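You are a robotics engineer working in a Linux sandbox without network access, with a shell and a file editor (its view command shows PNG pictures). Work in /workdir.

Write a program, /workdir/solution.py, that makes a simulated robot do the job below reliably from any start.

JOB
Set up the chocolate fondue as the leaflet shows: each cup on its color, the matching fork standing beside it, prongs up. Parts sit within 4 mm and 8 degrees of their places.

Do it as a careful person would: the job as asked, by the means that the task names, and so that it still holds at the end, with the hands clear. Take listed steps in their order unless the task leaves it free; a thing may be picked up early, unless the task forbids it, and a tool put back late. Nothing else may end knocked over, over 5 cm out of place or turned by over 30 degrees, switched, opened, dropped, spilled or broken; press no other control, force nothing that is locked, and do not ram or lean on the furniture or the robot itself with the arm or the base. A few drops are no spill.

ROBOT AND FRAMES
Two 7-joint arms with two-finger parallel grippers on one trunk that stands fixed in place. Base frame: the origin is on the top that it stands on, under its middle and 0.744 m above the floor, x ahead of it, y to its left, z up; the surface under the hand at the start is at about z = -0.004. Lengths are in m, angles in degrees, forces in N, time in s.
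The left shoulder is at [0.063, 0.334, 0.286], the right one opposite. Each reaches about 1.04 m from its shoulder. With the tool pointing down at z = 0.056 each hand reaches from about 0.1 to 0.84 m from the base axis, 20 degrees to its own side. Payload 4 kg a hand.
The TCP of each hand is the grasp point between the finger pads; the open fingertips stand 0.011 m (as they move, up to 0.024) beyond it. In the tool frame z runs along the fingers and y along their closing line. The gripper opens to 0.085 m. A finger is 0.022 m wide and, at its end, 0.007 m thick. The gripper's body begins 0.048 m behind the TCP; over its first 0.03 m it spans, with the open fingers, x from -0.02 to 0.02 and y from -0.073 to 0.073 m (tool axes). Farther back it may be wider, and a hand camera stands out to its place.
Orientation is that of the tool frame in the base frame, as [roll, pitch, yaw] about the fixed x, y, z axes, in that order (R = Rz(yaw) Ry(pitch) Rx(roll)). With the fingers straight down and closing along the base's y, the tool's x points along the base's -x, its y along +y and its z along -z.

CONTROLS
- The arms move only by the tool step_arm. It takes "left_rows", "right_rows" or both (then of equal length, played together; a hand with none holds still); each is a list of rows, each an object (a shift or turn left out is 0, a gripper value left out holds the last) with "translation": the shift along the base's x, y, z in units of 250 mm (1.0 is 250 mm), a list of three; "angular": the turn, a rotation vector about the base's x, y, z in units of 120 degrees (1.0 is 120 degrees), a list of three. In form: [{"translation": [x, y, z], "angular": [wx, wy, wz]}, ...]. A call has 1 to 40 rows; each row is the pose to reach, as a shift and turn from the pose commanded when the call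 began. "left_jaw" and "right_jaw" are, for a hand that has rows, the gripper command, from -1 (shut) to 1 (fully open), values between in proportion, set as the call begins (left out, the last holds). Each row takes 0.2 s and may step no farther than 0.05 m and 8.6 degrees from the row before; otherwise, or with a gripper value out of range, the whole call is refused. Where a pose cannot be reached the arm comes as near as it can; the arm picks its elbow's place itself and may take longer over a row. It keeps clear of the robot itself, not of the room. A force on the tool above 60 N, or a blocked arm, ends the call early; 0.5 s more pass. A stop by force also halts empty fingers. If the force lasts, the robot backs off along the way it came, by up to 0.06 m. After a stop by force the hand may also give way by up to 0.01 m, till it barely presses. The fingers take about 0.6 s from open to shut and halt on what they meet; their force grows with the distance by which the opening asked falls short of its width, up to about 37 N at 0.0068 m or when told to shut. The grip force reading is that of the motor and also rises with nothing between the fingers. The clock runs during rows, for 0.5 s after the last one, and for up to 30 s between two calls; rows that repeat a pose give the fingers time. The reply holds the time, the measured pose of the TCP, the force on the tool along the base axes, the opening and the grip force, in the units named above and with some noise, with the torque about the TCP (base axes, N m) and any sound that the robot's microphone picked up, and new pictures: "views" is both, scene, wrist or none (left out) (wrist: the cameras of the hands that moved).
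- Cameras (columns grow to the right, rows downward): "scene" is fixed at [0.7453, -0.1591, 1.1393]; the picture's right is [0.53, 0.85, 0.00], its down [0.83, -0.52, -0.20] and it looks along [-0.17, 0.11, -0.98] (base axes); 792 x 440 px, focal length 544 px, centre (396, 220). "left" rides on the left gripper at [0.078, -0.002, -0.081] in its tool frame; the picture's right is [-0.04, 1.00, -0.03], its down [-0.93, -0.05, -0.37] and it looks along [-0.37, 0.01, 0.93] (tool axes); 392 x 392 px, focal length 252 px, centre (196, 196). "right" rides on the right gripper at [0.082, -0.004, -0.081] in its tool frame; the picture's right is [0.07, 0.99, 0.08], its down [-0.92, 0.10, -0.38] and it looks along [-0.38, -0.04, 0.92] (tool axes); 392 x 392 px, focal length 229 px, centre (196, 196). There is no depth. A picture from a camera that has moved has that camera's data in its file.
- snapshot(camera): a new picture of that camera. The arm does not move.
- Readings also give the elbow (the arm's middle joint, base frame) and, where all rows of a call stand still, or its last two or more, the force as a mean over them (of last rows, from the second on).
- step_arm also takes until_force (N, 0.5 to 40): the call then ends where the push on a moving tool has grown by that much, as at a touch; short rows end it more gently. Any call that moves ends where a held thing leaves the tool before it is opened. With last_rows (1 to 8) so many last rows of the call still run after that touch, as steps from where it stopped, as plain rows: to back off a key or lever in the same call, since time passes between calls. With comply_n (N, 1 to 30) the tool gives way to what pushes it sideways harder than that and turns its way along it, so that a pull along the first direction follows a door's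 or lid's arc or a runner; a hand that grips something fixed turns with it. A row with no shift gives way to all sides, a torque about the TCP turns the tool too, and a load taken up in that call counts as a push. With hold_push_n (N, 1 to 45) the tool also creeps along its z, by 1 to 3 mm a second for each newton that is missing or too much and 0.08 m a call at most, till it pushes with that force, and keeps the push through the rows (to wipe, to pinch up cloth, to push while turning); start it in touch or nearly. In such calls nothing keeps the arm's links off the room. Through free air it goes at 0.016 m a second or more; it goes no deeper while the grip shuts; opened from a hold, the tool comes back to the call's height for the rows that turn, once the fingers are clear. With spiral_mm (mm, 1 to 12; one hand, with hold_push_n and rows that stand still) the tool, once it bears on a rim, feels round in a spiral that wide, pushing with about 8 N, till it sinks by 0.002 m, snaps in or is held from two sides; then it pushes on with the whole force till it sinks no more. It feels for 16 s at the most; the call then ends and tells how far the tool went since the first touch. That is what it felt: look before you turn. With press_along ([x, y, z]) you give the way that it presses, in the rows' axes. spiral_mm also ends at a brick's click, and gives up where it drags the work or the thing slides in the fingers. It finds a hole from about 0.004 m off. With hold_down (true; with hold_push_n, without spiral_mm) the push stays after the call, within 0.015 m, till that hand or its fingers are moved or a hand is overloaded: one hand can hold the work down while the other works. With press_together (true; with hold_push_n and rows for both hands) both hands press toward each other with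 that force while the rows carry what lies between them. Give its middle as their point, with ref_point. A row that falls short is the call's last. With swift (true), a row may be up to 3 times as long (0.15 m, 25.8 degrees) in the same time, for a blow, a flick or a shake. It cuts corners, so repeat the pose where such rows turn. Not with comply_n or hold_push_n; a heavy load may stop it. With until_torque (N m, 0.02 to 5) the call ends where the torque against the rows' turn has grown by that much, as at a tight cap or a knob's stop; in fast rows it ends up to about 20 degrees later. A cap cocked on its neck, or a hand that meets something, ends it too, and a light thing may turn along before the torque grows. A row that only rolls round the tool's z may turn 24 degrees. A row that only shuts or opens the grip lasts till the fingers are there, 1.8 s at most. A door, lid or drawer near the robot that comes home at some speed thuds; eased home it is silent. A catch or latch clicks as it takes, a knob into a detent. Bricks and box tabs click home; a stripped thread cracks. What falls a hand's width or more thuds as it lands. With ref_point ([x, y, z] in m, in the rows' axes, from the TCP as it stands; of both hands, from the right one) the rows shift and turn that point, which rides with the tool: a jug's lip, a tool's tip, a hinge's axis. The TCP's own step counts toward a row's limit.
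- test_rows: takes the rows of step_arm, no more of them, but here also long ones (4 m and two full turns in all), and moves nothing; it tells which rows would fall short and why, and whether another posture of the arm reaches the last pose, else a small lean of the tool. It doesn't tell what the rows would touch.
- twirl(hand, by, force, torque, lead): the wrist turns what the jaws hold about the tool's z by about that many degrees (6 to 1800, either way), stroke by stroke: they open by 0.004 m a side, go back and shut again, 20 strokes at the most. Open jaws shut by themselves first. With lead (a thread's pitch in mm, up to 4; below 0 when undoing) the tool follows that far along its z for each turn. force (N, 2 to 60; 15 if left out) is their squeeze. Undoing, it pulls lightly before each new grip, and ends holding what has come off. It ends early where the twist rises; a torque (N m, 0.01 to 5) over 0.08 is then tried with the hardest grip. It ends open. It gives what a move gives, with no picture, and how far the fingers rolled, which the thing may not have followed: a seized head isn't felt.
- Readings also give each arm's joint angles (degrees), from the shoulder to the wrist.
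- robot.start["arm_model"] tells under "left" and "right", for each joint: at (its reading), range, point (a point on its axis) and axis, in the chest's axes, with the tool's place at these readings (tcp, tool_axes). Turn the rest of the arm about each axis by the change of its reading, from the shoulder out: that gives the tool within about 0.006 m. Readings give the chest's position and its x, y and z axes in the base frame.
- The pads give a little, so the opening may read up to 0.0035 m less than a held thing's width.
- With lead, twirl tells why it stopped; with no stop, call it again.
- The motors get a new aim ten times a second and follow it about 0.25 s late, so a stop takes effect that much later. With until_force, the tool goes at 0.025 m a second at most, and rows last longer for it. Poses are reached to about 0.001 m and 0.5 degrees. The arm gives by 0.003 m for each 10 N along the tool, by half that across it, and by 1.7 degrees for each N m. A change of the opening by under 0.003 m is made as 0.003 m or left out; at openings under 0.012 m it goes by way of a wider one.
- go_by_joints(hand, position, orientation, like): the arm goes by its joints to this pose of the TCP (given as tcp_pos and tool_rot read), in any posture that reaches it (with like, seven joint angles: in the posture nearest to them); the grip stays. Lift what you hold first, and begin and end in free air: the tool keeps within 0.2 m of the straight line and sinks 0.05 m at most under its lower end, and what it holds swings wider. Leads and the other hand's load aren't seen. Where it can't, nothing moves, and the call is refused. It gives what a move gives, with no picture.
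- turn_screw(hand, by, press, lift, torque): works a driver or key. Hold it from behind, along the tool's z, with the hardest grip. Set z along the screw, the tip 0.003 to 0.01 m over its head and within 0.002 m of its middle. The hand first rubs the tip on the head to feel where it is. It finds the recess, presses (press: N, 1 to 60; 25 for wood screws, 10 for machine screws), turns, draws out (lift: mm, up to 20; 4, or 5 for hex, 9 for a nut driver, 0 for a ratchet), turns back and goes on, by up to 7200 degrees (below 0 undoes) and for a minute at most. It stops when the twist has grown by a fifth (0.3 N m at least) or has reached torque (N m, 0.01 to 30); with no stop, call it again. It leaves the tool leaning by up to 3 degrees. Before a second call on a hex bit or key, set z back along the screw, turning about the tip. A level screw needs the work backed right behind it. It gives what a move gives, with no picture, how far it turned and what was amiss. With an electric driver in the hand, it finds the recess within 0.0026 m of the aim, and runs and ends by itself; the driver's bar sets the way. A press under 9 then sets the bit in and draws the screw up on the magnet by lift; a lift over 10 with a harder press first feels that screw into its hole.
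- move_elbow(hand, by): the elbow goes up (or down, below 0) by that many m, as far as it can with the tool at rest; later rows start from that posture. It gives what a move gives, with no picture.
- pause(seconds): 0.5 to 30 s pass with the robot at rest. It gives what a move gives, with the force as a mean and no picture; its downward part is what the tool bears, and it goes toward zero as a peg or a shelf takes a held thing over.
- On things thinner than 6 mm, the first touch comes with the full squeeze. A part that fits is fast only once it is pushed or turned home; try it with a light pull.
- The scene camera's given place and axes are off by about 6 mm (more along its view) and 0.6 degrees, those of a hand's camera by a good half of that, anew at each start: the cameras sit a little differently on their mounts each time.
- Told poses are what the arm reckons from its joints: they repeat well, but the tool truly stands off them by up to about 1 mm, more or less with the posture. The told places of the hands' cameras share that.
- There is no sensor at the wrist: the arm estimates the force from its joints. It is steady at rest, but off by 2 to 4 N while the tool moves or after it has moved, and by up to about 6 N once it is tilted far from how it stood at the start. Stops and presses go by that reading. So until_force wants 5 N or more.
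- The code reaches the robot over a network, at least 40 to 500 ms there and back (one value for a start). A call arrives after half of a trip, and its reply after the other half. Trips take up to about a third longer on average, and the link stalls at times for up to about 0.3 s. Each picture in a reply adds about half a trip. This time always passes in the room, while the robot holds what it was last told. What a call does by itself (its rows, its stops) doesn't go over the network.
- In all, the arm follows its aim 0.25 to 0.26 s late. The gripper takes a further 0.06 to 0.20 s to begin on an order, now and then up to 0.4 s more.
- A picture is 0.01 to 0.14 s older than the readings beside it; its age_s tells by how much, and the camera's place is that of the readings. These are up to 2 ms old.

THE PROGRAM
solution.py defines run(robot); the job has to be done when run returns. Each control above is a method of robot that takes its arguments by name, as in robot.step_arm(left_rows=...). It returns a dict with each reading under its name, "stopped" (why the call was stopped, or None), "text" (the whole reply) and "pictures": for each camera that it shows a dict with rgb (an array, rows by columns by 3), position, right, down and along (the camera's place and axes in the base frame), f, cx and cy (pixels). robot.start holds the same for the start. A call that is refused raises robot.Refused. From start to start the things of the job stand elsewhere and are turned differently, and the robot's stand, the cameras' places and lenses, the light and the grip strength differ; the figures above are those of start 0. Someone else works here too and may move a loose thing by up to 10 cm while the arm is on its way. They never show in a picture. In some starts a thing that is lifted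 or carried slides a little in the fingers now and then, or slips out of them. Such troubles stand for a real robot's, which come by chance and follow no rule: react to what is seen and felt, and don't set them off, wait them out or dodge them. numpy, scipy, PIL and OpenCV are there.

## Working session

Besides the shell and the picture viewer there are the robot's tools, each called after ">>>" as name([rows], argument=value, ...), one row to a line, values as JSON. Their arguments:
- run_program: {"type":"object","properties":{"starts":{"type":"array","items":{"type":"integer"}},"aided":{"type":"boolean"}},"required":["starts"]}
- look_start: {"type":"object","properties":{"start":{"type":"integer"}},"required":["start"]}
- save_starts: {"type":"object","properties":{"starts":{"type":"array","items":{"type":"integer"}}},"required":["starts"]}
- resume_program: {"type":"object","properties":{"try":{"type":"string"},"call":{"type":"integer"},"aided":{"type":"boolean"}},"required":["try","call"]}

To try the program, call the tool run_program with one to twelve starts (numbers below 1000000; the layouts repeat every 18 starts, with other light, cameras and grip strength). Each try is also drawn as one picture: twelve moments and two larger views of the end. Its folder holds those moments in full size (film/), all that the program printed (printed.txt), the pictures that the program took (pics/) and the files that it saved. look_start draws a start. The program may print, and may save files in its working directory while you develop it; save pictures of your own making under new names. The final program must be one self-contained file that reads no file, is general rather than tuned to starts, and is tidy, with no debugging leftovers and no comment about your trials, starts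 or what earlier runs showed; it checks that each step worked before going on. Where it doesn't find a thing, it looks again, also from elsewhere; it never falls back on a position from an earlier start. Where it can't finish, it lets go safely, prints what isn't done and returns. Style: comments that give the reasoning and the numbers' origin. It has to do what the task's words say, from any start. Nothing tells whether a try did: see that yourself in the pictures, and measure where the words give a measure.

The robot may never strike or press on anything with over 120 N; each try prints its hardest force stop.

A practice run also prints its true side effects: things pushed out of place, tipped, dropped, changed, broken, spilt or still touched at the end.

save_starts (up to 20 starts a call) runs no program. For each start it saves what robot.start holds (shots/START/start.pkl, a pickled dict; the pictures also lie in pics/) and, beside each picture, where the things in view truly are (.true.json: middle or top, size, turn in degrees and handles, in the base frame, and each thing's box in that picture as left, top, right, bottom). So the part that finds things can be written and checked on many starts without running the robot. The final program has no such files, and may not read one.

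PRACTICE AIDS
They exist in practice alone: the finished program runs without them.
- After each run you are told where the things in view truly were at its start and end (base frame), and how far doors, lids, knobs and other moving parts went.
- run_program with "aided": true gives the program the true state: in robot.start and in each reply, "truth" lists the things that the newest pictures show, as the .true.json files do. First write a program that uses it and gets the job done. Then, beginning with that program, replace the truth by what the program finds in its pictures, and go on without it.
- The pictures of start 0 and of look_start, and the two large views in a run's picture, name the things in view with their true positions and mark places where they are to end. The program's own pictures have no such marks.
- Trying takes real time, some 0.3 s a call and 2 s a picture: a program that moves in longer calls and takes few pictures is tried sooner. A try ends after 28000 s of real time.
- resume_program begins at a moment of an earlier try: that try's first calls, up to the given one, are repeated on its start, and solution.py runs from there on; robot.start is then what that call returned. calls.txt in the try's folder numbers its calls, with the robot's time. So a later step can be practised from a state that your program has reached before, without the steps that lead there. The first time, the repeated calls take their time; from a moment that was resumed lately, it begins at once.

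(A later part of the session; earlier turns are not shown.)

```bash
cd /workdir && cat dev/p1_geom.py dev/p2_kin.py dev/p3_shapes.py dev/p4_arm.py
```

```text
import collections
import itertools

import cv2
import numpy as np
from scipy import ndimage
from scipy.optimize import least_squares, linear_sum_assignment
from scipy.spatial.transform import Rotation

MM = 0.001
X, Y, Z = np.eye(3)
DOWN = np.diag([-1.0, 1.0, -1.0])  # the tool with its fingers down, closing along the base's y


# ---------------------------------------------------------------- geometry

def unit(v):
    v = np.asarray(v, float)
    return v / np.maximum(np.linalg.norm(v, axis=-1, keepdims=True), 1e-12)


def norm(v):
    return np.sqrt(np.einsum("...i,...i", v, v))


def wrap(degrees, period=360.0):
    return (degrees + period / 2) % period - period / 2


def turn(axis, degrees):
    return cv2.Rodrigues(unit(axis) * np.radians(degrees))[0]


def rotvec(matrix):
    """Rotation vector in degrees."""
    return Rotation.from_matrix(matrix).as_rotvec(degrees=True)


def heading(v):
    return float(np.degrees(np.arctan2(v[1], v[0])))


def angle_between(a, b):
    return float(np.degrees(np.arccos(np.clip(unit(a) @ unit(b), -1, 1))))


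def swing(a, b):
    """The smallest rotation that takes direction a to direction b."""
    axis = np.cross(a, b)
    if norm(axis) < 1e-9:
        axis = np.cross(a, X if abs(a[0]) < 0.9 else Y)
    return turn(axis, angle_between(a, b))


class Pose:
    """A rigid placement: pose @ pose chains two of them, pose(points) carries points along."""

    def __init__(self, p=(0, 0, 0), R=np.eye(3)):
        self.p, self.R = np.array(p, float), np.array(R, float)

    def __matmul__(self, other):
        return Pose(self.p + self.R @ other.p, self.R @ other.R)

    def __call__(self, points):
        return np.asarray(points) @ self.R.T + self.p

    def inverse(self):
        return Pose(-self.p @ self.R, self.R.T)

    def shifted(self, by):
        return Pose(self.p + by, self.R)

    def nudged(self, six):
        """Shifted by six[:3] (m) and turned by six[3:] (rad), along its own axes."""
        return self @ Pose(six[:3], cv2.Rodrigues(np.array(six[3:6], float))[0])

    @property
    def axis(self):
        return self.R[:, 2]


# ---------------------------------------------------------------- the arm's joints

def about(axis, degrees):
    """A stack of rotations about the y or z axis."""
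    c, s = np.cos(np.radians(degrees)), np.sin(np.radians(degrees))
    i, j, k = (2, 0, 1) if axis == "y" else (0, 1, 2)
    R = np.zeros(c.shape + (3, 3))
    R[..., i, i], R[..., i, j], R[..., j, i], R[..., j, j], R[..., k, k] = c, -s, s, c, 1
    return R


class Chain:
    """An arm as ball joint, elbow, ball joint, with the lengths and senses of its told model.

    This leaves out side offsets of about 1 cm. It only has to tell which poses are in reach and
    in which posture; the robot solves the exact angles itself."""

    SWIVELS = np.array([0.0, 20, -20, 40, -40, 60, -60])  # of the elbow, from straight up
    MARGINS = np.array([15.0, 10, 15, 6, 15, 9, 18])  # kept to the joints' limits, degrees
    LEAST_BEND = 24.0  # a straighter elbow makes small tool moves into large joint moves

    def __init__(self, model, chest):
        point, axis = chest(model["point"]), np.array(model["axis"]) @ chest.R.T
        tcp, at = chest(model["tcp"]), np.array(model["at"])
        self.shoulder = np.append(point[0, :2], point[1, 2])
        links = [point[3] - point[1], point[5] - point[3], tcp - point[5]]
        self.upper, self.fore, self.hand = norm(links)
        self.sense = np.ones(7)
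        self.sense[::2] = np.sign(np.sum(axis[::2] * np.array([Z] + links), axis=1))
        limits = np.array(model["range"])
        self.low, self.high = limits[:, 0] + self.MARGINS, limits[:, 1] - self.MARGINS
        self.low[3] = self.LEAST_BEND
        self.flange = np.eye(3)
        self.flange = self.forward(at)[3].T @ chest.R @ np.array(model["tool_axes"]).T

    def forward(self, q):
        """Elbow, wrist, TCP and tool rotation at these readings."""
        a = np.moveaxis(q * self.sense, -1, 0)
        R = about("z", a[0]) @ about("y", a[1])
        elbow = self.shoulder + self.upper * R[..., 2]
        R = R @ about("z", a[2]) @ about("y", a[3])
        wrist = elbow + self.fore * R[..., 2]
        R = R @ about("z", a[4]) @ about("y", a[5]) @ about("z", a[6]) @ self.flange
        return elbow, wrist, wrist + self.hand * R[..., 2], R

    def postures(self, p, R):
        """Joint angles [pose, swivel, 7] for stacked tool poses, and the degrees each has to spare."""
        reach = p - self.hand * R[..., 2] - self.shoulder
        d = norm(reach)[:, None, None]
        along = unit(reach)[:, None]
        up = unit(Z - along * along[..., 2:])
        swivel = np.radians(self.SWIVELS)[:, None]
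        out = up * np.cos(swivel) + np.cross(along, up) * np.sin(swivel)
        foot = (self.upper ** 2 - self.fore ** 2 + d ** 2) / (2 * d)
        upper = along * foot + out * np.sqrt(np.maximum(self.upper ** 2 - foot ** 2, 0))
        tool = (R @ self.flange.T)[:, None]
        frame, angles = np.eye(3), []
        for link in (upper, reach[:, None] - upper, np.broadcast_to(tool[..., 2], upper.shape)):
            v = (unit(link)[..., None, :] @ frame)[..., 0, :]
            angles += [np.degrees(np.arctan2(v[..., 1], v[..., 0])),
                       np.degrees(np.arccos(np.clip(v[..., 2], -1, 1)))]
            if len(angles) != 4:  # of a ball joint's two solutions, the one that is less twisted
                flip = np.abs(angles[-2]) > 120
                angles[-2:] = wrap(angles[-2] + 180 * flip), np.where(flip, -1, 1) * angles[-1]
            frame = frame @ about("z", angles[-2]) @ about("y", angles[-1])
        roll = np.swapaxes(frame, -1, -2) @ tool
        angles.append(np.degrees(np.arctan2(roll[..., 1, 0], roll[..., 0, 0])))
        q = np.stack(angles, -1) * self.sense
        spare = np.minimum(q - self.low, self.high - q).min(-1)
        # With joint 6 near zero two axes line up, and joints 5 and 7 would whirl.
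        return q, np.minimum(spare, np.abs(q[..., 5]) - 15)

    def easiest(self, p, R):
        """The best posture for each pose and its strain: near 0 at ease, infinite out of reach."""
        q, spare = self.postures(p, R)
        strain = (self.SWIVELS / 50) ** 2 + np.sum((q[..., 2::2] / (90, 200, 150)) ** 2, -1)
        strain += 2 * np.exp(-np.abs(spare) / 8)
        strain[spare < 0] = np.inf
        best = np.arange(len(p)), strain.argmin(1)
        return q[best], strain[best]

    def within_reach(self, pose):
        """The pose, drawn toward the shoulder as far as it takes to keep the elbow bent."""
        reach = pose.p - self.hand * pose.axis - self.shoulder
        longest = norm(self.upper * Z + self.fore * turn(Y, self.LEAST_BEND) @ Z)
        return pose.shifted(-unit(reach) * max(norm(reach) - longest, 0))

    def sweep(self, start, q_start, end, q_end):
        """Joints, TCPs and tool rotations on the straight way in joint space between two poses."""
        q = np.linspace(q_start, q_end, int(np.abs(q_end - q_start).max() / 2) + 3)
        _, _, p, R = self.forward(q)
        return q, p + np.linspace(start.p - p[0], end.p - p[-1], len(q)), R


# ---------------------------------------------------------------- shapes

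def circle(radius, z=0.0, count=32):
    a = (np.arange(count) + 0.5) * 2 * np.pi / count
    return np.stack([radius * np.cos(a), radius * np.sin(a), np.full(count, float(z))], 1)


class Solid:
    """A rectangle (half sides) grown by a radius that follows a (height, radius) profile.

    With no rectangle that is a turned shape. With a wall it is hollow and open at both ends."""

    def __init__(self, profile, half=(0, 0), wall=0.0, bore=0.0, place=Pose()):
        self.heights, self.radii = np.array(profile, float).T
        self.half, self.wall, self.bore, self.place = np.append(half, 0), wall, bore, place
        self.points = np.vstack([self.ring(r, z) for z, r in profile])

    def scaled(self, by):
        return Solid(np.stack([self.heights, self.radii], 1) * by, self.half[:2] * by, self.wall * by,
                     self.bore * by, Pose(self.place.p * by, self.place.R))

    def ring(self, radius, z):
        ring = circle(radius, z)
        return self.place(ring + np.sign(circle(1)) * self.half)

    def skin(self, step=0.015):
        """Points all over its side, about a step apart."""
        low, high = self.heights[[0, -1]]
        rings = []
        for z in np.linspace(low, high, int((high - low) / step) + 2):
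            ring = self.ring(np.interp(z, self.heights, self.radii), z)
            way = np.append(0, np.cumsum(norm(np.diff(ring, axis=0))))
            at = np.linspace(0, way[-1], int(way[-1] / step) + 5)
            rings.append(np.stack([np.interp(at, way, column) for column in ring.T], 1))
        return np.vstack(rings)

    def distance(self, points):
        """From the surface; below 0 inside."""
        p = self.place.inverse()(points)
        corner = np.abs(p[..., :2]) - self.half[:2]
        out = norm(np.maximum(corner, 0)) + np.minimum(corner.max(-1), 0)
        out = out - np.interp(p[..., 2], self.heights, self.radii)
        if self.wall:
            out = np.maximum(out, -out - self.wall)
        if self.bore:
            out = np.maximum(out, self.bore - norm(p[..., :2]))
        over = np.maximum(self.heights[0] - p[..., 2], p[..., 2] - self.heights[-1])
        return np.hypot(np.maximum(out, 0), np.maximum(over, 0)) + np.minimum(np.maximum(out, over), 0)


def gaps(things, points, radii=0.0):
    """For each set of points or balls, its least distance from each thing; exact up to 4 cm."""
    columns = []
    for thing in things:
        gap = np.ones(points.shape[:-1])
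        near = norm(points - thing.pose.p) - radii < thing.kind.extent + 0.04
        if near.any():
            gap[near] = thing.kind.distance(thing.pose.inverse()(points[near]))
        columns.append(np.min(gap - radii, -1))
    return np.stack(columns, -1)


def fingertip(opening):
    """How far the tips stand beyond the TCP: 11 mm open, 24.5 mm shut, on links 57 mm long."""
    return np.sqrt(0.05715 ** 2 - (opening / 2 - 0.0055) ** 2) - 0.0326


def finger_balls(opening):
    """Rows of (x, y, z, radius) in the tool frame that fill both fingers and their linkages."""
    w, tip = opening / 2 / MM, fingertip(opening) / MM
    balls = [(x, w + 3.5, tip - 3.5, 3.5) for x in (-8, 0, 8)]
    balls += [(x, w + 6.5, tip - back, 6.5) for x in (-5.5, 0, 5.5) for back in (11, 20, 29)]
    for t in np.linspace(0, 1, 4):
        y, z = (1 - t) * (w + 13) + t * 58, (1 - t) * (tip - 48) - t * 75
        balls += [(x, y, z, 13) for x in (-7, 7)]
    balls = np.array(balls) * MM
    return np.vstack([balls, balls * (1, -1, 1, 1)])


def hand_balls(camera):
    """The rest of the hand, 5 to 10 mm oversize: palm, body, wrist, back box, camera and bracket."""
    x, y, z = camera / MM
    return MM * np.array(
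        [(0, side, -72, 24) for side in (-25, 0, 25)]
        + [(0, 0, -120, 46), (0, 0, -150, 46)] + [(0, 0, -back, 56) for back in (190, 230, 270, 310)]
        + [(-40, side, -back, 20) for side in (-15, 15) for back in (97, 112)]
        + [(x + 4, y, z - 14, 27), (55, 0, -112, 20)])


# ---------------------------------------------------------------- one arm

class Trouble(Exception):
    """A step did not go as planned; the caller looks again and tries anew."""


def tool_rotation(spin, tilt=0.0):
    """Fingers down and the camera on the side opposite the heading spin; tilt leans them toward it."""
    return turn(Z, spin) @ turn(Y, -tilt) @ DOWN


def stacked(poses):
    return np.array([pose.p for pose in poses]), np.array([pose.R for pose in poses])


def subdivide(poses, step):
    """The way through these poses, the first left out, in steps that a row may take."""
    rows = []
    for a, b in zip(poses, poses[1:]):
        w = rotvec(b.R @ a.R.T)
        count = int(np.ceil(max(norm(b.p - a.p) / step, norm(w) / 8.0) - 1e-6))
        rows += [Pose(a.p + t * (b.p - a.p), turn(w, t * norm(w)) @ a.R)
                 for t in np.arange(1, count + 1) / max(count, 1)]
    return rows or poses[-1:]


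class Arm:
    FULL_OPENING = 0.085
    TOUCH = 6.0  # N; the force reading wanders by up to 4 N
    ROOM = 0.018  # kept to everything on the way from place to place

    def __init__(self, robot, side):
        self.robot, self.side = robot, side
        start = robot.start
        chest = Pose(start["chest position"], np.array(start["chest axes"]).T)
        self.chain = Chain(start["arm_model"][side], chest)
        self.mount_error = np.zeros(6)  # of its camera, as Pose.nudged takes it
        self.offset = np.zeros(3)  # makes its readings agree with the other arm's
        self.load = None  # what it holds, with its pose in the tool frame
        self.read(start)
        self.camera = self.pose.inverse()(start["pictures"][side]["position"])
        self.balls = hand_balls(self.camera)
        # Rows count from the commanded pose. Following that, rather than the reading, keeps the
        # arm's half millimetre of scatter from adding up.
        self.aim = self.pose
        outward = np.sign(self.chain.shoulder[1])
        self.home = Pose(self.chain.shoulder + (0.38, 0.14 * outward, 0.05), tool_rotation(180))
        # The other arm waits at its own home, inside an upright slab from its shoulder to its hand.
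        slab = Kind("arm", MM, "any", [Solid([(0, 110), (500, 110)], half=(200, 0))])
        self.neighbour = Thing(slab, Pose((self.chain.shoulder + self.home.p) * (0.5, -0.5, 0.5),
                                          turn(Z, -self.bearing(self.home.p))))

    def read(self, reply):
        def own(name):
            return np.array(reply[f"{self.side}_{name}"])

        rotation = Rotation.from_euler("xyz", own("tool_rot"), True).as_matrix()
        self.pose = Pose(own("tcp_pos") + self.offset, rotation)
        self.opening, self.joints = float(own("opening")), own("joint angles")

    def correct(self, mount_error, offset):
        self.pose, self.aim = (pose.shifted(offset - self.offset) for pose in (self.pose, self.aim))
        self.mount_error, self.offset = mount_error, offset

    def bearing(self, point):
        return heading(point - self.chain.shoulder)

    def picture(self):
        return View(self.robot.snapshot(camera=self.side)["pictures"][self.side], self)

    def play(self, rows, opening=None, **options):
        """Send these poses as rows. Returns why the robot stopped early, or None."""
        if opening is not None:
            options[self.side + "_jaw"] = float(np.clip(2 * opening / self.FULL_OPENING - 1, -1, 1))
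        options[self.side + "_rows"] = [
            {"translation": ((row.p - self.aim.p) / 0.25).tolist(),
             "angular": (rotvec(row.R @ self.aim.R.T) / 120).tolist()} for row in rows]
        reply = self.robot.step_arm(**options)
        self.read(reply)
        way = unit(rows[-1].p - self.aim.p)
        reached = self.aim.shifted(way * (way @ (self.pose.p - self.aim.p)))
        self.settle(reached if reply["stopped"] else rows[-1])
        return reply["stopped"]

    def settle(self, aim):
        """Take aim as the commanded pose, unless the reading shows that the arm is elsewhere."""
        off, turned = self.pose.p - aim.p, rotvec(self.pose.R @ aim.R.T)
        share = 0.2 if norm(off) < 3 * MM and norm(turned) < 1.5 else 1.0
        self.aim = Pose(aim.p + share * off, turn(turned, share * norm(turned)) @ aim.R)

    def move(self, *poses, step=0.04, opening=None):
        stopped = self.play(subdivide([self.aim, *poses], step), opening)
        if stopped:
            raise Trouble(stopped)

    def feel(self, pose):
        """Creep toward the pose until the tool meets something. Returns the way that is left."""
        way = unit(pose.p - self.aim.p)
        self.play(subdivide([self.aim, pose], 2 * MM), until_force=self.TOUCH)
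        return float(way @ (pose.p - self.pose.p))

    def set_opening(self, opening):
        self.play([self.aim], opening)

    def posture(self, pose, near=None):
        """The easiest joint angles for a pose or, if given, those that are nearest to near."""
        if near is None:
            return self.chain.easiest(*stacked([pose]))[0][0]
        q = self.chain.postures(*stacked([pose]))[0][0]
        return q[norm(q - near).argmin()]

    def go_by_joints(self, pose, like):
        """This takes no notice of the things on the table; travel() does."""
        angles = Rotation.from_matrix(pose.R).as_euler("xyz", True)
        try:
            reply = self.robot.go_by_joints(hand=self.side, position=(pose.p - self.offset).tolist(),
                                            orientation=angles.tolist(), like=like.tolist())
        except self.robot.Refused as refusal:
            raise Trouble(str(refusal)) from refusal
        self.read(reply)
        self.settle(pose)
        if reply["stopped"]:
            raise Trouble(reply["stopped"])

    def follow(self, q, p, R):
        """Run a sweep. The robot would pick a way of its own for one that bulges, so halve that."""
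        bulge = p - np.linspace(p[0], p[-1], len(p))
        if len(q) > 4 and (norm(bulge).max() > 0.14 or bulge[:, 2].min() < -0.03):
            half = len(q) // 2
            self.follow(q[:half + 1], p[:half + 1], R[:half + 1])
            self.follow(q[half:], p[half:], R[half:])
        else:
            self.go_by_joints(Pose(p[-1], R[-1]), q[-1])

    def clearance(self, q, p, R, things, openings, load=None):
        """For stacked postures and tool poses, the gap from hand, forearm and load to each thing."""
        balls = [self.balls] + [finger_balls(opening) for opening in openings]
        if load is not None:
            balls.append(np.pad(load.pose(load.kind.skin), ((0, 0), (0, 1))))
        balls = np.vstack(balls)
        elbow, wrist = self.chain.forward(q)[:2]
        forearm = np.stack([wrist + t * (elbow - wrist) for t in np.linspace(0.2, 1, 5)], 1)
        centres = np.hstack([p[:, None] + balls[:, :3] @ np.swapaxes(R, 1, 2), forearm])
        return gaps(things + [self.neighbour], centres, np.append(balls[:, 3], [0.065] * 5))

    def travel(self, goal, things):
        """Up, across and down to the goal, on the lowest clear way: a lost load then falls least."""
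        def raised(pose, q, height):
            above = self.chain.within_reach(pose.shifted(Z * max(height - pose.p[2], 0)))
            return above, q + self.posture(above, q) - self.posture(pose, q)

        start, end = (self.aim, self.joints), (goal, self.posture(goal))
        for height in np.arange(min(self.aim.p[2], goal.p[2]), 0.46, 0.015):
            up, over = raised(*start, height), raised(*end, height)
            legs = [self.chain.sweep(*a, *b) for a, b in ((start, up), (up, over), (end, over))]
            rise, across, fall = (self.clearance(*leg, things, [self.opening], self.load) for leg in legs)
            if across.min() > self.ROOM and all(np.all((gap > 0) | (gap[0] < 0.01)) for gap in (rise, fall)):
                break
        else:
            raise Trouble("there is no clear way")
        if height > self.aim.p[2] + 2 * MM:
            self.move(up[0])
        q, p, R = legs[1]
        R[-1] = goal.R
        self.follow(q, p, R)
        if norm(over[0].p - goal.p) > MM:
            self.move(goal)
        if norm(self.pose.p - goal.p) > 5 * MM:
            raise Trouble("the arm fell short")
```

```bash
cd /workdir && cat dev/p5_view.py dev/p6_fit.py dev/p7_board.py
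```

```text
# ---------------------------------------------------------------- pictures

def ramp(value, zero, one):
    return np.clip((value - zero) / (one - zero), 0, 1)


def sample(image, pixels):
    """The image's values at these (column, row) places, 0 outside it."""
    flat = pixels.reshape(-1, 2)
    grid = np.zeros((len(flat) // 256 + 1, 256, 2), np.float32)
    grid.reshape(-1, 2)[:len(flat)] = flat
    values = cv2.remap(image, grid, None, cv2.INTER_LINEAR).reshape((-1,) + image.shape[2:])
    return values[:len(flat)].reshape(pixels.shape[:-1] + image.shape[2:])


# Hue, its spread under colour casts, and least saturation. Wood has the hues of the warm three,
# but a saturation under 0.65.
COLOURS = {"red": (-2, 15, 0.6), "orange": (22, 10, 0.66), "yellow": (50, 16, 0.66),
           "green": (125, 40, 0.35), "blue": (218, 28, 0.4), "purple": (288, 35, 0.35)}


class View:
    """A hand camera's picture, with the means to go between it and the room."""

    def __init__(self, picture, arm):
        self.arm, self.opening = arm, arm.opening
        self.load = [Thing(arm.load.kind, arm.pose @ arm.load.pose)] if arm.load else []
        axes = np.array([picture["right"], picture["down"], picture["along"]]).T
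        self.told = Pose(picture["position"], axes)
        self.mount = arm.pose.shifted(-arm.offset).inverse() @ self.told
        self.f, self.centre = picture["f"], np.array([picture["cx"], picture["cy"]]) - 0.5
        self.rgb = cv2.GaussianBlur(np.asarray(picture["rgb"], np.float32), (0, 0), 0.7)
        self.take_calibration()

    def take_calibration(self):
        """Work out where the camera truly was, and which of its pixels the hand leaves free."""
        arm, (rows, columns) = self.arm, self.rgb.shape[:2]
        self.pose, self.tints = self.corrected(arm.mount_error, arm.offset), {}
        pixels = np.stack(np.meshgrid(np.arange(columns), np.arange(rows)), -1)
        rays = unit(np.dstack([(pixels - self.centre) / self.f, np.ones((rows, columns))]))
        self.free = np.ones((rows, columns), np.uint8)
        to_camera = self.mount.nudged(arm.mount_error).inverse()
        for *centre, radius in np.vstack([finger_balls(self.opening), arm.balls[:3]]):
            centre = to_camera(centre)
            self.free[rays @ centre > np.sqrt(centre @ centre - (radius + MM) ** 2)] = 0

    def corrected(self, mount_error, offset):
        return self.told.nudged(mount_error).shifted(offset)

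    def project(self, points, pose=None):
        local = (pose or self.pose).inverse()(points)
        return local[..., :2] / np.maximum(local[..., 2:], 0.01) * self.f + self.centre

    def tint(self, look):
        """For each pixel, from 0 to 255, how well it suits a colour or one of the other looks below."""
        if look not in self.tints:
            hue, saturation, value = cv2.split(cv2.cvtColor(self.rgb, cv2.COLOR_RGB2HSV))
            value = value / np.percentile(value[self.free > 0], 70)
            if look in COLOURS:
                middle, spread, vivid = COLOURS[look]
                tint = (ramp(np.abs(wrap(hue - middle)), spread + 3, spread - 3)
                        * ramp(saturation, vivid - 0.1, vivid + 0.05))
            elif look == "dark":
                tint = ramp(value, 0.65, 0.4) * ramp(saturation * value, 0.22, 0.1)
            elif look in ("grey", "pale"):
                tint = ramp(saturation, 0.55, 0.25)
            elif look == "wood":
                tint = ramp(np.abs(hue - 38), 22, 12) * ramp(np.abs(saturation - 0.5), 0.28, 0.15)
            else:
                tint = np.ones_like(value)
            self.tints[look] = (255 * tint).astype(np.uint8)
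        return self.tints[look]

    def border(self, look, inside, outside):
        """From 0 to 1, how well these pairs of pixels show the border of a thing with that look."""
        a, b = sample(self.rgb, inside), sample(self.rgb, outside)
        own, other = (sample(self.tint(look), pixels) / np.float32(255) for pixels in (inside, outside))
        if look == "pale":  # in any light, the wooden table is warmer in colour than steel or paper
            warmth = [(c[..., 0] - c[..., 2]) / (c.max(-1) + 1) for c in (a, b)]
            return own * ramp(warmth[1] - warmth[0], 0.03, 0.12)
        step = norm(np.maximum(b - a, 0) if look == "dark" else b - a)
        if look in ("grey", "any"):  # steel on steel shows only as a thin line
            step = np.maximum(step, norm(2 * sample(self.rgb, (inside + outside) / 2) - a - b))
        step = (step / (0.04 * norm(a + b) + 7)) ** 2  # 1 for a step that is just above the grain
        return step / (1 + step) * np.clip(own - 2 * np.maximum(other - own, 0), 0, 1)

    def uncovered(self, things, point=None):
        """The free pixels, less those of the things that are nearer to the camera than the point."""
        free = self.free.copy()
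        for thing in things:
            if 0.03 < (thing.centre - self.pose.p) @ self.pose.axis and (
                    point is None or norm(thing.centre - self.pose.p) < norm(point - self.pose.p)):
                for solid in thing.kind.solids:
                    pixels = self.project(thing.pose(solid.points)).round().astype(np.int32)
                    cv2.fillConvexPoly(free, cv2.convexHull(pixels), 0)
        return free


# ---------------------------------------------------------------- finding things in pictures

def outline(points, pose, view, most=60):
    """Evenly spaced ones of these points on their silhouette, with its normals in the picture."""
    pixels = view.project(pose(points))
    hull = cv2.convexHull(pixels.astype(np.float32), returnPoints=False)[:, 0]
    hull = np.append(hull, hull[0])
    sides = np.diff(pixels[hull], axis=0)
    way = np.append(0, np.cumsum(norm(sides) + 1e-9))
    count = int(np.clip(way[-1] / 2.5, 8, most))
    at = (np.arange(count) + 0.5) * way[-1] / count
    on = np.stack([np.interp(at, way, points[hull, k]) for k in range(3)], 1)
    return on, unit(sides[np.searchsorted(way, at) - 1])[:, ::-1] * (1, -1)


def likeness(features, pose, shifts, views, slack=2.0):
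    """For each shift of the pose, the share of the features' outlines that the pictures show."""
    shown, visible = np.zeros(len(shifts)), np.full(len(shifts), 10.0)  # a glimpse proves little
    for view, (points, look) in itertools.product(views, features):
        on, normals = outline(points, pose, view, 28)
        pixels = view.project(pose(on) + shifts[:, None])
        free = sample(view.free, pixels)
        shown += np.sum(free * view.border(look, pixels - slack * normals, pixels + slack * normals), 1)
        visible += free.sum(1)
    return shown / visible


class Edges:
    """The edges that a picture shows across a thing's expected outline, up to reach pixels off."""

    def __init__(self, features, pose, view, free, reach):
        self.view, self.steps = view, np.arange(-reach, reach + 0.1, 0.5)
        columns = []
        for points, look in features:
            on, normals = outline(points, pose, view)
            pixels = view.project(pose(on))
            seen = (sample(free, pixels - 2 * normals) & sample(free, pixels + 2 * normals)) > 0
            on, normals, pixels = on[seen], normals[seen], pixels[seen]
            n = normals[:, None]
            across = pixels[:, None] + n * self.steps[:, None]
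            before, here, after = (norm(sample(view.rgb, across + n * (t + 1))
                                        - sample(view.rgb, across + n * (t - 1))) for t in (-0.5, 0, 0.5))
            weights = view.border(look, across - 2 * n, across + 2 * n) * (here > before) * (here >= after)
            summit = (after - before) / np.maximum(2 * here - before - after, 1e-3) / 4
            columns.append((on, pixels, normals, weights, self.steps + np.clip(summit, -0.25, 0.25)))
        self.points, self.pixels, self.normals, self.weights, self.offsets = map(np.vstack, zip(*columns))

    def moved(self, pose, camera=None):
        """How far outward each point of the outline lies with the thing at this pose."""
        return np.sum((self.view.project(pose(self.points), camera) - self.pixels) * self.normals, 1)

    def nearest(self, moved, width=1.2):
        """Offset and weight of the best edge about that far outward of each point."""
        weights = self.weights * np.exp(-0.5 * ((self.offsets - moved[:, None]) / width) ** 4)
        best = np.arange(len(moved)), weights.argmax(1)
        return self.offsets[best], weights[best]


def fit(features, pose, views, spread, pivot, covers=()):
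    """Lay the features' outlines on the pictures' edges. Returns the pose and the share that fits.

    spread is how far the pose may be off: three shifts (mm) along the pivot's axes and three
    turns (degrees) about them. covers are the pictures' usable pixels, if not all free ones."""
    spread = np.append(np.multiply(spread[:3], MM), np.radians(spread[3:]))
    covers = covers or [view.free for view in views]
    random = np.random.default_rng(0)

    def posed(x):
        return pivot.nudged(x[:6] * spread) @ pivot.inverse() @ pose

    def linearised(x, reach):
        edges = [Edges(features, posed(x), view, free, reach) for view, free in zip(views, covers)]
        slopes = [np.concatenate([e.moved(posed(x + 1e-3 * d)) for e in edges]) / 1e-3 for d in np.eye(7)]
        slopes[6] += 0.3  # a seventh unknown: blur makes an outline some tenths of a pixel wider
        return edges, np.stack(slopes, 1)

    x = np.zeros(7)
    slopes = linearised(x, 1)[1] if views and features else []
    if len(slopes) < 8:
        return pose, 0.0

    # First a random search over the whole spread, since the nearest edge is often a wrong one.
    reach = int(np.clip(2.5 * norm(slopes).max(), 3, 40))
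    edges, slopes = linearised(x, reach)
    table = np.pad(np.vstack([e.weights for e in edges]), ((0, 0), (4, 4)))
    table = ndimage.grey_dilation(table, structure=-np.abs(np.arange(-3.0, 4))[None] ** 2 / 12)
    tries = x[None]
    for width in (1.0, 0.4, 0.15, 0.05):
        tries = np.vstack([tries, np.resize(tries, (1500, 7)) + width * random.normal(size=(1500, 7))])
        column = np.clip(np.rint(2 * (tries @ slopes.T + reach) + 4), 0, table.shape[1] - 1).astype(int)
        merit = table[np.arange(len(table)), column].mean(1) - 0.008 * np.sum(tries ** 2, 1)
        tries = tries[np.argsort(-merit)[:12]]
    x = tries[0]

    # Then least squares. Neighbouring points err alike, so each counts as good to 1 pixel only.
    for _ in range(3):
        edges, slopes = linearised(x, 3)
        offsets, weights = np.hstack([e.nearest(np.full(len(e.points), 0.3 * x[6])) for e in edges])
        weighted = slopes.T * weights
        x = x + np.linalg.solve(weighted @ slopes + np.eye(7), weighted @ (offsets - 0.3 * x[6]) - x)
    return posed(x), float(weights.sum() / (len(weights) + 4))


def best_views(views, point, most=6):
    """The nearest of the views that show this point."""
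    showing = [view for view in views if sample(view.free, view.project(point))]
    return sorted(showing, key=lambda view: norm(view.pose.p - point))[:most]


def spun(pose, degrees, point):
    """The pose turned about the vertical through the point."""
    return Pose(point, turn(Z, degrees)) @ pose.shifted(-np.asarray(point))


def candidates(kind, attitude, spins, views, area, others, count):
    """Sweep a thing in this attitude over the area. Returns its likeliest distinct poses."""
    step = kind.grid
    xs, ys = (np.arange(low, high, step) for low, high in zip(*area))
    places = np.stack(np.meshgrid(xs, ys, [0.0]), -1).reshape(-1, 3)
    tinted, visible = np.zeros(len(places)), np.full(len(places), 0.1)
    for view, point in itertools.product(views, attitude(kind.core)):
        pixels = view.project(places + point)
        tinted += sample(view.tint(kind.look) * view.free, pixels) / 255
        visible += sample(view.free, pixels)
    places = places[tinted / visible > 0.4]
    foot = attitude(kind.middle) * (1, 1, 0) + Z * attitude.p[2]
    places = places[gaps(others, (places + foot + Z * 4 * MM)[:, None]).min(1) > 0]

    # Within a tile of 20 grid steps a thing shows a camera much the same silhouette.
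    tiles = np.floor(places / (20 * step)) @ (1, 1000, 0)
    found = []
    for tile in np.unique(tiles):
        here = places[tiles == tile]
        middle = here.mean(0)
        near = best_views(views, attitude(kind.middle) + middle)
        for spin in spins:
            pose = Pose(middle, turn(Z, spin)) @ attitude
            merit = likeness(kind.features, pose, here - middle, near, step / (1.4 * MM))
            found += [(merit[k], pose.shifted(here[k] - middle)) for k in np.argsort(-merit)[:12]]
    distinct = []
    for _, pose in sorted(found, key=lambda f: -f[0]):
        if all(norm(pose(kind.middle) - other(kind.middle)) > 4 * step for other in distinct):
            distinct.append(pose)
            if len(distinct) == count:
                break
    return distinct


def find(kind, attitude, views, area, others, count=5):
    """Where things of this kind may stand or lie in this attitude, as (share that fits, pose)."""
    lying = abs(attitude.axis[2]) < 0.7
    period = kind.period or 360 * lying
    stride = np.degrees(1.2 * kind.grid / norm(kind.solids[0].points - kind.middle).max())
    loose = 0.7 * kind.grid / MM
    found = []
    for pose in candidates(kind, attitude, np.arange(0, period or 1, stride), views, area, others, count):
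        near = best_views(views, pose(kind.middle))
        spread = loose, loose, 2, 0, 0, stride * bool(period)
        pose, share = fit(kind.features, pose, near, spread, Pose(pose(kind.middle)))
        if kind.pointer:
            ways = [spun(pose, spin, pose(kind.middle)) for spin in range(0, 360, 180 if lying else 2)]
            pose = max(ways, key=lambda way: likeness(kind.pointer, way, np.zeros((1, 3)), near, 1.3))
            spread = 4, 4, 0.5, 0, 0, 3
            pose = fit(kind.features + kind.pointer, pose, near, spread, Pose(pose(kind.middle)))[0]
        if gaps(others, pose(kind.middle)[None]).min() > 0:
            found.append((share, pose))
    return sorted(found, key=lambda f: -f[0])


def find_tray(views, area, table):
    """Trays differ by some centimetres, so find a usual one and then try other lengths and widths."""
    found, usual = [(0, None)], np.array([147.0, 112.0])
    for _, pose in find(tray(usual), table.pose, views, area, [table], 4)[:2]:
        half, near = usual, best_views(views, pose.p)
        for step in ((3, 0), (0, 3), (1, 0), (0, 1)):
            sizes = half + np.outer(range(-4, 5), step)
            fits = [fit(tray(size).features, pose, near, (7, 7, 0, 0, 0, 1), pose) for size in sizes]
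            best = np.argmax([share for _, share in fits])
            half, (pose, share) = sizes[best], fits[best]
        found.append((share, Thing(tray(half), Pose((*pose.p[:2], table.pose.p[2]), pose.R))))
    return max(found, key=lambda f: f[0])


# ---------------------------------------------------------------- the board

# Places on the board's top from its middle, in mm at full size. Its x runs along it.
WELLS = np.array([(end * 111.6, side * 64, 0) for end in (-1, 1) for side in (1, 0, -1)])
FORK_HOLES = np.array([(end * 161, side * 64, 0) for end in (-1, 1) for side in (1, 0, -1)])
POST_HOLES = np.array([(end * 46, side * 46, 0) for end in (-1, 1) for side in (1, -1)])


def hole_features(size, holes=np.vstack([FORK_HOLES, POST_HOLES])):
    return [((circle(6.2) + hole) * size, "dark") for hole in holes]


def locate_board(views, area, heights, size):
    """Find the six spots of colour, each at its height. Returns a rough pose, their order and the merit."""
    step = 4 * MM
    xs, ys = (np.arange(low, high, step) for low, high in zip(*area))
    places = np.stack(np.meshgrid(xs, ys, [0.0], indexing="ij"), -1)[:, :, 0]
    tints, visible = np.zeros((2, len(COLOURS)) + places.shape[:2])
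    for view, (k, colour) in itertools.product(views, enumerate(COLOURS)):
        pixels = view.project(places + heights[colour] * Z)
        tints[k] += sample(view.tint(colour) * view.free, pixels) / 255
        visible[k] += sample(view.free, pixels)
    # A spot is 7 steps across, with other colours around it.
    spots = ndimage.uniform_filter(tints / (visible + 0.1), (1, 7, 7))
    spots = spots - ndimage.uniform_filter(spots, (1, 17, 17))
    any_spot, found = spots.max(0), []
    for spin in np.arange(0, 180, 1.5):
        cells = np.rint(WELLS * size @ turn(Z, spin).T / step).astype(int)[:, :2]
        merit = np.mean([np.roll(any_spot, -cell, (0, 1)) for cell in cells], 0)
        at = np.unravel_index(merit.argmax(), merit.shape)
        found.append((merit[at], Pose(places[at], turn(Z, spin)), (cells + at) % merit.shape))
    merit, pose, cells = max(found, key=lambda f: f[0])
    order = linear_sum_assignment(-spots[:, cells[:, 0], cells[:, 1]].T)[1]
    colours = [list(COLOURS)[k] for k in order]
    if WELLS[colours.index("yellow"), 1] > 0:  # the leaflet has the pot's handle on yellow's side
        pose, colours = spun(pose, 180, pose.p), colours[::-1]
    return pose, colours, merit


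def calibrate(arms, views, board, size):
    """From the board's holes in many pictures: its pose, the set's size and the cameras' errors.

    Returns the pose, the size and the share of the holes' outlines that then fit."""
    def unpack(x):
        offsets = np.zeros(3), x[17:20]
        return (board.nudged([*x[:3], 0, 0, x[3]]), 1 + x[4],
                {arm: (x[5 + 6 * k:11 + 6 * k], offsets[k]) for k, arm in enumerate(arms)})

    def misfit(x):
        pose, scale, errors = unpack(x)
        pose = Pose(pose.p, pose.R * scale)
        return np.concatenate([x / prior] + [
            (e.moved(pose, e.view.corrected(*errors[e.view.arm])) - offsets) * np.sqrt(weights)
            for e, offsets, weights in matches])

    prior = np.array([0.02] * 3 + [0.1, 0.1] + ([0.004] * 3 + [0.007] * 3) * 2 + [0.001] * 3)
    features, x = hole_features(size), np.zeros(20)
    for spread in ((5, 5, 8, 0.5, 0.5, 2), (1, 1, 1, 0.2, 0.2, 0.3)):
        pose, scale, _ = unpack(x)
        matches = []
        for view in best_views(views, pose.p, len(views)):
            own, share = fit(features, Pose(pose.p, pose.R * scale), [view], spread, pose)
            if share > 0.4:
                edges = Edges(features, own, view, view.free, 3)
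                matches.append((edges, *edges.nearest(edges.moved(own))))
        x = least_squares(misfit, x, loss="cauchy", x_scale=prior).x
        pose, scale, errors = unpack(x)
        for arm in arms:
            arm.correct(*errors[arm])
        for view in views:
            view.take_calibration()
    residuals = np.abs(misfit(x)[len(x):])
    return pose, size * scale, np.sum(residuals < 1) / (len(residuals) + 200)
```

```bash
cd /workdir && cat dev/p8_kinds.py dev/p9_scene.py
```

```text
# ---------------------------------------------------------------- the things of the set

class Kind:
    """The shape and looks of one sort of thing. Its frame stands on the middle of its foot.

    Figures are given in mm at full size; size is the length of such a millimetre in this set.
    The first solid's silhouette and the rims find the thing; a second solid tells which way it
    points, out of the ways that the first leaves open."""

    def __init__(self, name, size, look, solids, rims=(), core=0, period=0, grid=3):
        self.name, self.size, self.look, self.grid = name, size, look, grid * MM
        self.period = period  # it is the same after a turn by so many degrees; 0 if it is round
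        self.solids = [solid.scaled(size) for solid in solids]
        body = self.solids[0]
        self.features = [(body.points, look)]
        self.features += [(circle(r, z) * size, look if look in COLOURS else "any") for r, z in rims]
        self.pointer = [(solid.points, "any") for solid in self.solids[1:2]]
        self.middle = (body.points.min(0) + body.points.max(0)) / 2
        self.core = self.middle + circle(core * size, 0, 6 if core else 1)  # these show its look
        self.skin = np.vstack([solid.skin() for solid in self.solids])
        self.extent, self.height = norm(self.skin).max(), self.skin[:, 2].max()

    def distance(self, points):
        return np.min([solid.distance(points) for solid in self.solids], 0)


class Thing:
    def __init__(self, kind, pose):
        self.kind, self.pose = kind, pose

    @property
    def centre(self):
        return self.pose(self.kind.middle)


def tray(half):
    return Kind("tray", MM, "pale", [Solid([(0, 8), (13.5, 14)], half=half, wall=5)],
                core=90, period=180, grid=10)


def catalogue(size):
    handle = Pose((0, -52, 45), turn(X, 88))
    sheet = Pose(5 * Z, turn(Y, 60)) @ Pose((-148, 0, 0))
    kinds = [
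        Kind("table", MM, "any", [Solid([(-50, 0), (0, 0)], half=(2000, 2000))]),
        Kind("board", size, "any", [Solid([(-24, 10), (0, 10)], half=(170, 90))]),
        Kind("pillar", MM, "any", [Solid([(0, 65), (360, 75)])]),
        Kind("leaflet", MM, "pale", [Solid([(-3, 1), (0, 1)], half=(148, 210), place=sheet)],
             period=360, grid=15),
        Kind("block", size, "wood", [Solid([(0, 4), (16, 4)], half=(32, 32))], period=90),
        Kind("holder", size, "grey", [Solid([(0, 23), (17, 23)])], rims=[(23.2, 16.5), (20.1, 16.5)]),
        Kind("tea light", size, "grey", [Solid([(0, 19), (15.6, 19)])], rims=[(19, 15.6)]),
        Kind("post", size, "dark", [Solid([(0, 6), (73, 6), (74, 3.2), (81, 3.2), (84, 1.5)])], grid=2.5),
        Kind("rest", size, "dark", [Solid([(0, 9), (8, 9)], half=(49, 49), bore=37)],
             rims=[(37, 8)], core=47, period=90),
        Kind("pot", size, "grey", [Solid([(0, 34), (8, 37), (9, 48), (14, 51.5), (62, 53)], wall=5),
                                   Solid([(0, 9), (51, 10.5)], place=handle)], rims=[(53, 62), (49, 62)]),
    ]
    for colour in COLOURS:
        kinds.append(Kind(colour + " cup", size, colour, [Solid([(0, 19.9), (35, 25.5), (36, 24.7)])],
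                          rims=[(23, 36)]))
        kinds.append(Kind(colour + " fork", size, colour, [
            Solid([(0, 4.9), (1, 5.9), (84, 5.9), (85, 4.9)]), Solid([(85, 1.3), (160, 1.3)]),
            Solid([(160, 4), (190, 4)])]))
    return {kind.name: kind for kind in kinds}


# ---------------------------------------------------------------- what stands where

class Part(Thing):
    """A thing with a seat on the board, into which it sinks by so much and with so much play (mm)."""

    def __init__(self, kind, seat, sink, play):
        super().__init__(kind, None)
        self.sort = kind.name.split()[-1]
        # A fork's prongs spread along its own y, and on the leaflet along the board.
        self.seat = Pose(np.multiply(seat, kind.size), turn(Z, 90 * (self.sort == "fork")))
        self.sink, self.play = sink * kind.size, play * MM
        self.seated = False
        self.origin = None  # where it was first picked up
        self.failed = []  # tool poses at which taking it went wrong


class Scene:
    """Keeps the poses of all things on the table, as the two hand cameras find them."""

    AREA = np.array([(0.15, -0.68), (0.85, 0.68)])  # all that the hands can reach
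    SURE = 0.33  # a true fit has about half of its outline on edges or more

    def __init__(self, arms):
        self.arms, self.kinds = arms, catalogue(0.965 * MM)
        self.table = Thing(self.kinds["table"], Pose())
        self.board, self.parts, self.trays, self.blocks = None, [], [], []
        self.pillars = [Thing(self.kinds["pillar"], Pose(arm.chain.shoulder * (1, 1, 0))) for arm in arms]
        # Until the leaflet is found, keep off one anywhere between the arms.
        self.leaflets = [Thing(self.kinds["leaflet"], Pose((0.36, y, 0))) for y in (-0.1, 0.1)]

    def things(self, without=None):
        things = [self.table, self.board] + self.pillars + self.leaflets + self.trays + self.blocks + self.parts
        return [thing for thing in things if thing and thing.pose and thing is not without]

    def travel(self, arm, goal, things=None):
        """Only one arm is out at a time, so they can't meet."""
        things = things or self.things()
        for other in self.arms:
            if other is not arm and norm(other.pose.p - other.home.p) > 0.02:
                other.travel(other.home, things)
        arm.travel(goal, things)

    # ---- looking

    def look_at(self, arm, point, distance, spin=0, tilt=-12):
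        """Take a picture from as near to this standpoint as the arm comes. Returns one view or none.

        Spin 0 has the camera on the far side. The part of its picture that the fingers leave free
        looks 12 degrees inward, so tilt -12 looks straight down."""
        # Things may not be where they are thought to be, so keep over the tallest of them.
        tops = [part.pose(part.kind.skin)[:, 2].max() for part in self.parts if part.pose]
        things = self.things() + [Thing(self.table.kind, Pose(max(tops, default=0.09) * Z))]
        changes = np.array(list(itertools.product(
            range(-60, 61, 20), range(-24, 25, 8), (-0.06, -0.03, 0, 0.05, 0.1, 0.15))))
        R = np.array([tool_rotation(arm.bearing(point) + 180 + spin + s, tilt + t) for s, t, _ in changes])
        sight = arm.camera + np.outer(distance + changes[:, 2], turn(Y, -12) @ Z)
        p = point - np.einsum("nij,nj->ni", R, sight)
        q, cost = arm.chain.easiest(p, R)
        cost += np.abs(changes) @ (1 / 30, 1 / 12, 1 / 0.05)
        cost[arm.clearance(q, p, R, things, [arm.opening], arm.load).min(1) < 0.02] = np.inf
        best = cost.argmin()
        if np.isinf(cost[best]):
            return []
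        self.travel(arm, Pose(p[best], R[best]), things)
        return [arm.picture()]

    def look_around(self, point, distance=0.28, arm=None):
        """Pictures of one place from three sides."""
        arm = arm or min(self.arms, key=lambda arm: norm(arm.chain.shoulder - point))
        if arm.load is None:
            arm.set_opening(arm.FULL_OPENING)
        return [view for spin, tilt in ((-80, 8), (0, -20), (80, 8))
                for view in self.look_at(arm, point, distance, spin, tilt)]

    def look_over_half(self, arm, spin=0):
        """Overlapping pictures of the half of the table on this arm's side."""
        side = np.sign(arm.chain.shoulder[1])
        arm.set_opening(arm.FULL_OPENING)
        return [view for x, y in ((0.42, 0.46), (0.6, 0.46), (0.6, 0.25), (0.42, 0.25), (0.52, 0.02))
                for view in self.look_at(arm, np.array([x, side * y, 0]), 0.34, spin)]

    # ---- finding

    def survey(self, spin):
        """Find the board, calibrate the cameras on it, and then find everything else."""
        size, views = self.kinds["board"].size, []
        for arm in self.arms:
            views += self.look_over_half(arm, spin)
            board, colours, merit = locate_board(views, self.AREA, dict.fromkeys(COLOURS, 0.012), size)
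            if merit < 0.3:
                raise Trouble("the board is not to be seen")
            # Turns and tilts tell the camera's errors from the board's pose.
            for turned, tilt in ((-110, -12), (-70, 15), (0, -35), (70, 15), (110, -12)):
                views += self.look_at(arm, board.p, 0.27, turned, tilt)
            views += self.look_at(arm, np.array([0.34, 0, 0.03]), 0.38, -arm.bearing(board.p), 15)
        board, size, share = calibrate(self.arms, views, board.shifted(0.018 * Z), size)
        if share < 0.6:
            raise Trouble("the board's holes are not to be seen")

        kinds = self.kinds = catalogue(size)
        self.board, self.table.pose = Thing(kinds["board"], board), Pose((board.p[2] - 24 * size) * Z)
        self.parts = (  # in the leaflet's order
            [Part(kinds[f"{c} cup"], well - 6 * Z, 6, 2) for c, well in zip(colours, WELLS)]
            + [Part(kinds["holder"], -6 * Z, 6, 1), Part(kinds["tea light"], 3 * Z, 8, 1.3)]
            + [Part(kinds["post"], hole - 16 * Z, 16, 1.2) for hole in POST_HOLES]
            + [Part(kinds["rest"], 58 * Z, 10, 1.8), Part(kinds["pot"], 58 * Z, 8, 2)]
            + [Part(kinds[f"{c} fork"], hole - 18 * Z, 18, 1.2) for c, hole in zip(colours, FORK_HOLES)])
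        leaflet = kinds["leaflet"]
        for _, pose in find(leaflet, self.table.pose, views, [(0.2, -0.2), (0.4, 0.2)], [self.table], 8)[:1]:
            pose, share = fit(leaflet.features, pose, best_views(views, pose.p), (2, 40, 0, 0, 0, 0.5), pose)
            if share > 0.45:
                self.leaflets = [Thing(leaflet, pose)]
        self.take_stock(views)

    def take_stock(self, views):
        """Find the parts that are not yet seated, the two trays and the block that holds the posts."""
        loose = [part for part in self.parts if not part.seated]
        for part in loose:
            part.pose = None
        self.trays, self.blocks = [], []
        # The small plain parts come last, when the places of the others are ruled out.
        plain = [part for part in loose if part.sort in ("holder", "light", "post")]
        for parts in ([part for part in loose if part not in plain], plain):
            self.find_parts(parts, views, self.AREA)
        for area in ([(0.3, -0.6), (0.7, -0.15)], [(0.3, 0.15), (0.7, 0.6)]):
            share, found = find_tray(views, area, self.table)
            self.trays += [found] * (share > self.SURE)
        block = self.kinds["block"]
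        for share, pose in find(block, self.table.pose.shifted(4 * block.size * Z), views,
                                [(0.3, 0.15), (0.7, 0.6)], [self.table], 3)[:1]:
            self.blocks += [Thing(block, pose)] * (share > 0.45)
        for part in loose:
            if part.pose:
                self.set_on_floor(part, views)

    def find_parts(self, parts, views, area):
        """Give each part a place of its own, so that all of them together fit the pictures best."""
        found = [(kind, share, pose) for kind, part in {part.kind: part for part in parts}.items()
                 for attitude in self.attitudes(part)[:1]
                 for share, pose in find(kind, attitude, views, area, self.things(), 8 if part.sort == "post" else 4)
                 if share > self.SURE]
        centres = np.array([pose(kind.middle) for kind, _, pose in found])
        merit, poses = np.zeros((len(parts), len(found))), {}
        for (kind, share, pose), centre in zip(found, centres):
            place = np.argmax(norm(centres - centre) < 0.011)
            for k, part in enumerate(parts):
                if part.kind is kind and share > merit[k, place]:
                    merit[k, place], poses[k, place] = share, pose
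        for k, place in zip(*linear_sum_assignment(-merit)):
            parts[k].pose = poses.get((k, place))

    def floor(self, point):
        """The height of the board, tray or table under this point."""
        for thing, level in [(self.board, 24)] + [(tray, 4) for tray in self.trays]:
            if np.all(np.abs(thing.pose.inverse()(point)[:2]) < thing.kind.solids[0].half[:2] + 0.012):
                return self.table.pose.p[2] + level * self.board.kind.size
        return self.table.pose.p[2]

    def set_on_floor(self, part, views):
        """The floor's height is better known than a fitted one. The rest starts on strips 8 mm high."""
        over = part.pose(part.kind.solids[0].points)[:, 2].min() - self.floor(part.centre)
        if part.sort == "rest" and over > 4 * MM:
            over -= 8 * part.kind.size
        free, free_share = self.refit(part, views, (1, 1, 1, 0, 0, 1))
        part.pose = part.pose.shifted(-over * Z)
        pose, share = self.refit(part, views, (2, 2, 0, 0, 0, 2))
        part.pose = pose if share > free_share - 0.1 else free

    def attitudes(self, part):
        """The ways it can rest at the height of a tray's floor, the likeliest first."""
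        kind, level = part.kind, self.table.pose.p[2] + 4 * part.kind.size
        upright = Pose((level + 8 * kind.size * (part.sort == "rest")) * Z)
        lying = Pose((-kind.middle[2], 0, level + kind.solids[0].radii.max()), turn(Y, 90))
        return {"fork": [lying], "post": [upright, lying]}.get(part.sort, [upright])

    def look_again(self, spin):
        """Something is not where it was, and it may have shoved other things: find them all anew."""
        views = [view for arm in self.arms for view in self.look_over_half(arm, spin)]
        self.find_board(views)
        self.take_stock(views)

    def refit(self, part, views, spread):
        """Fit a part near its pose, leaving out what other parts hide. Returns pose and share."""
        kind, pivot = part.kind, Pose(part.centre)
        others = [other for other in self.parts if other is not part and other.pose]
        covers = [view.uncovered(others, part.centre) for view in views]
        pose, share = fit(kind.features, part.pose, views, spread, pivot, covers)
        if kind.pointer:
            pose = fit(kind.features + kind.pointer, pose, views, spread, pivot, covers)[0]
        return pose, share

    def fit_board(self, pose, views, spread):
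        """Fit the board by its open holes, leaving out what the parts on it and in the hand hide."""
        seated = [part for part in self.parts if part.seated]
        holes = [feature for feature in hole_features(self.board.kind.size)
                 if all(norm(feature[0].mean(0)[:2] - part.seat.p[:2]) > MM for part in seated)]
        covers = [view.uncovered([Thing(part.kind, pose @ part.seat) for part in seated] + view.load)
                  for view in views]
        return fit(holes, pose, views, spread, pose, covers)

    def sight_board(self, view):
        """The board's pose as this hand sees it, which takes out the arm's own error. None if it moved."""
        board = self.board.pose
        pose, share = self.fit_board(board, [view], (1, 1, 0.5, 0, 0, 0.2))
        if share > self.SURE:
            return pose if norm(pose.p - board.p) < 2 * MM else None
        # With the holes out of sight, the parts on it at least show whether it is still there.
        features = [(part.pose(part.kind.solids[0].points), part.kind.look)
                    for part in self.parts if part.seated and part.sort in ("cup", "rest")]
        share = fit(features, Pose(), [view], (1, 1, 1, 0, 0, 0.2), board, [view.uncovered(view.load)])[1]
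        return board if share > 0.25 else None

    def find_board(self, views):
        """Find the board anew; what is seated on it has gone along with it."""
        old, size = self.board.pose, self.board.kind.size
        heights = {cup.kind.look: old.p[2] + (20 if cup.seated else -6) * size for cup in self.parts[:6]}
        found = []
        for pose in (old, locate_board(views, self.AREA, heights, size)[0].shifted(old.p[2] * Z)):
            for spread in ((6, 6, 0, 0, 0, 2), (1, 1, 0, 0, 0, 0.3)):
                pose, share = self.fit_board(pose, best_views(views, pose.p), spread)
            found.append((share, pose))
        share, pose = max(found, key=lambda one: one[0])
        if share < self.SURE:
            raise Trouble("the board is not to be found")
        for thing in [self.board] + [part for part in self.parts if part.seated]:
            thing.pose = pose @ old.inverse() @ thing.pose
```

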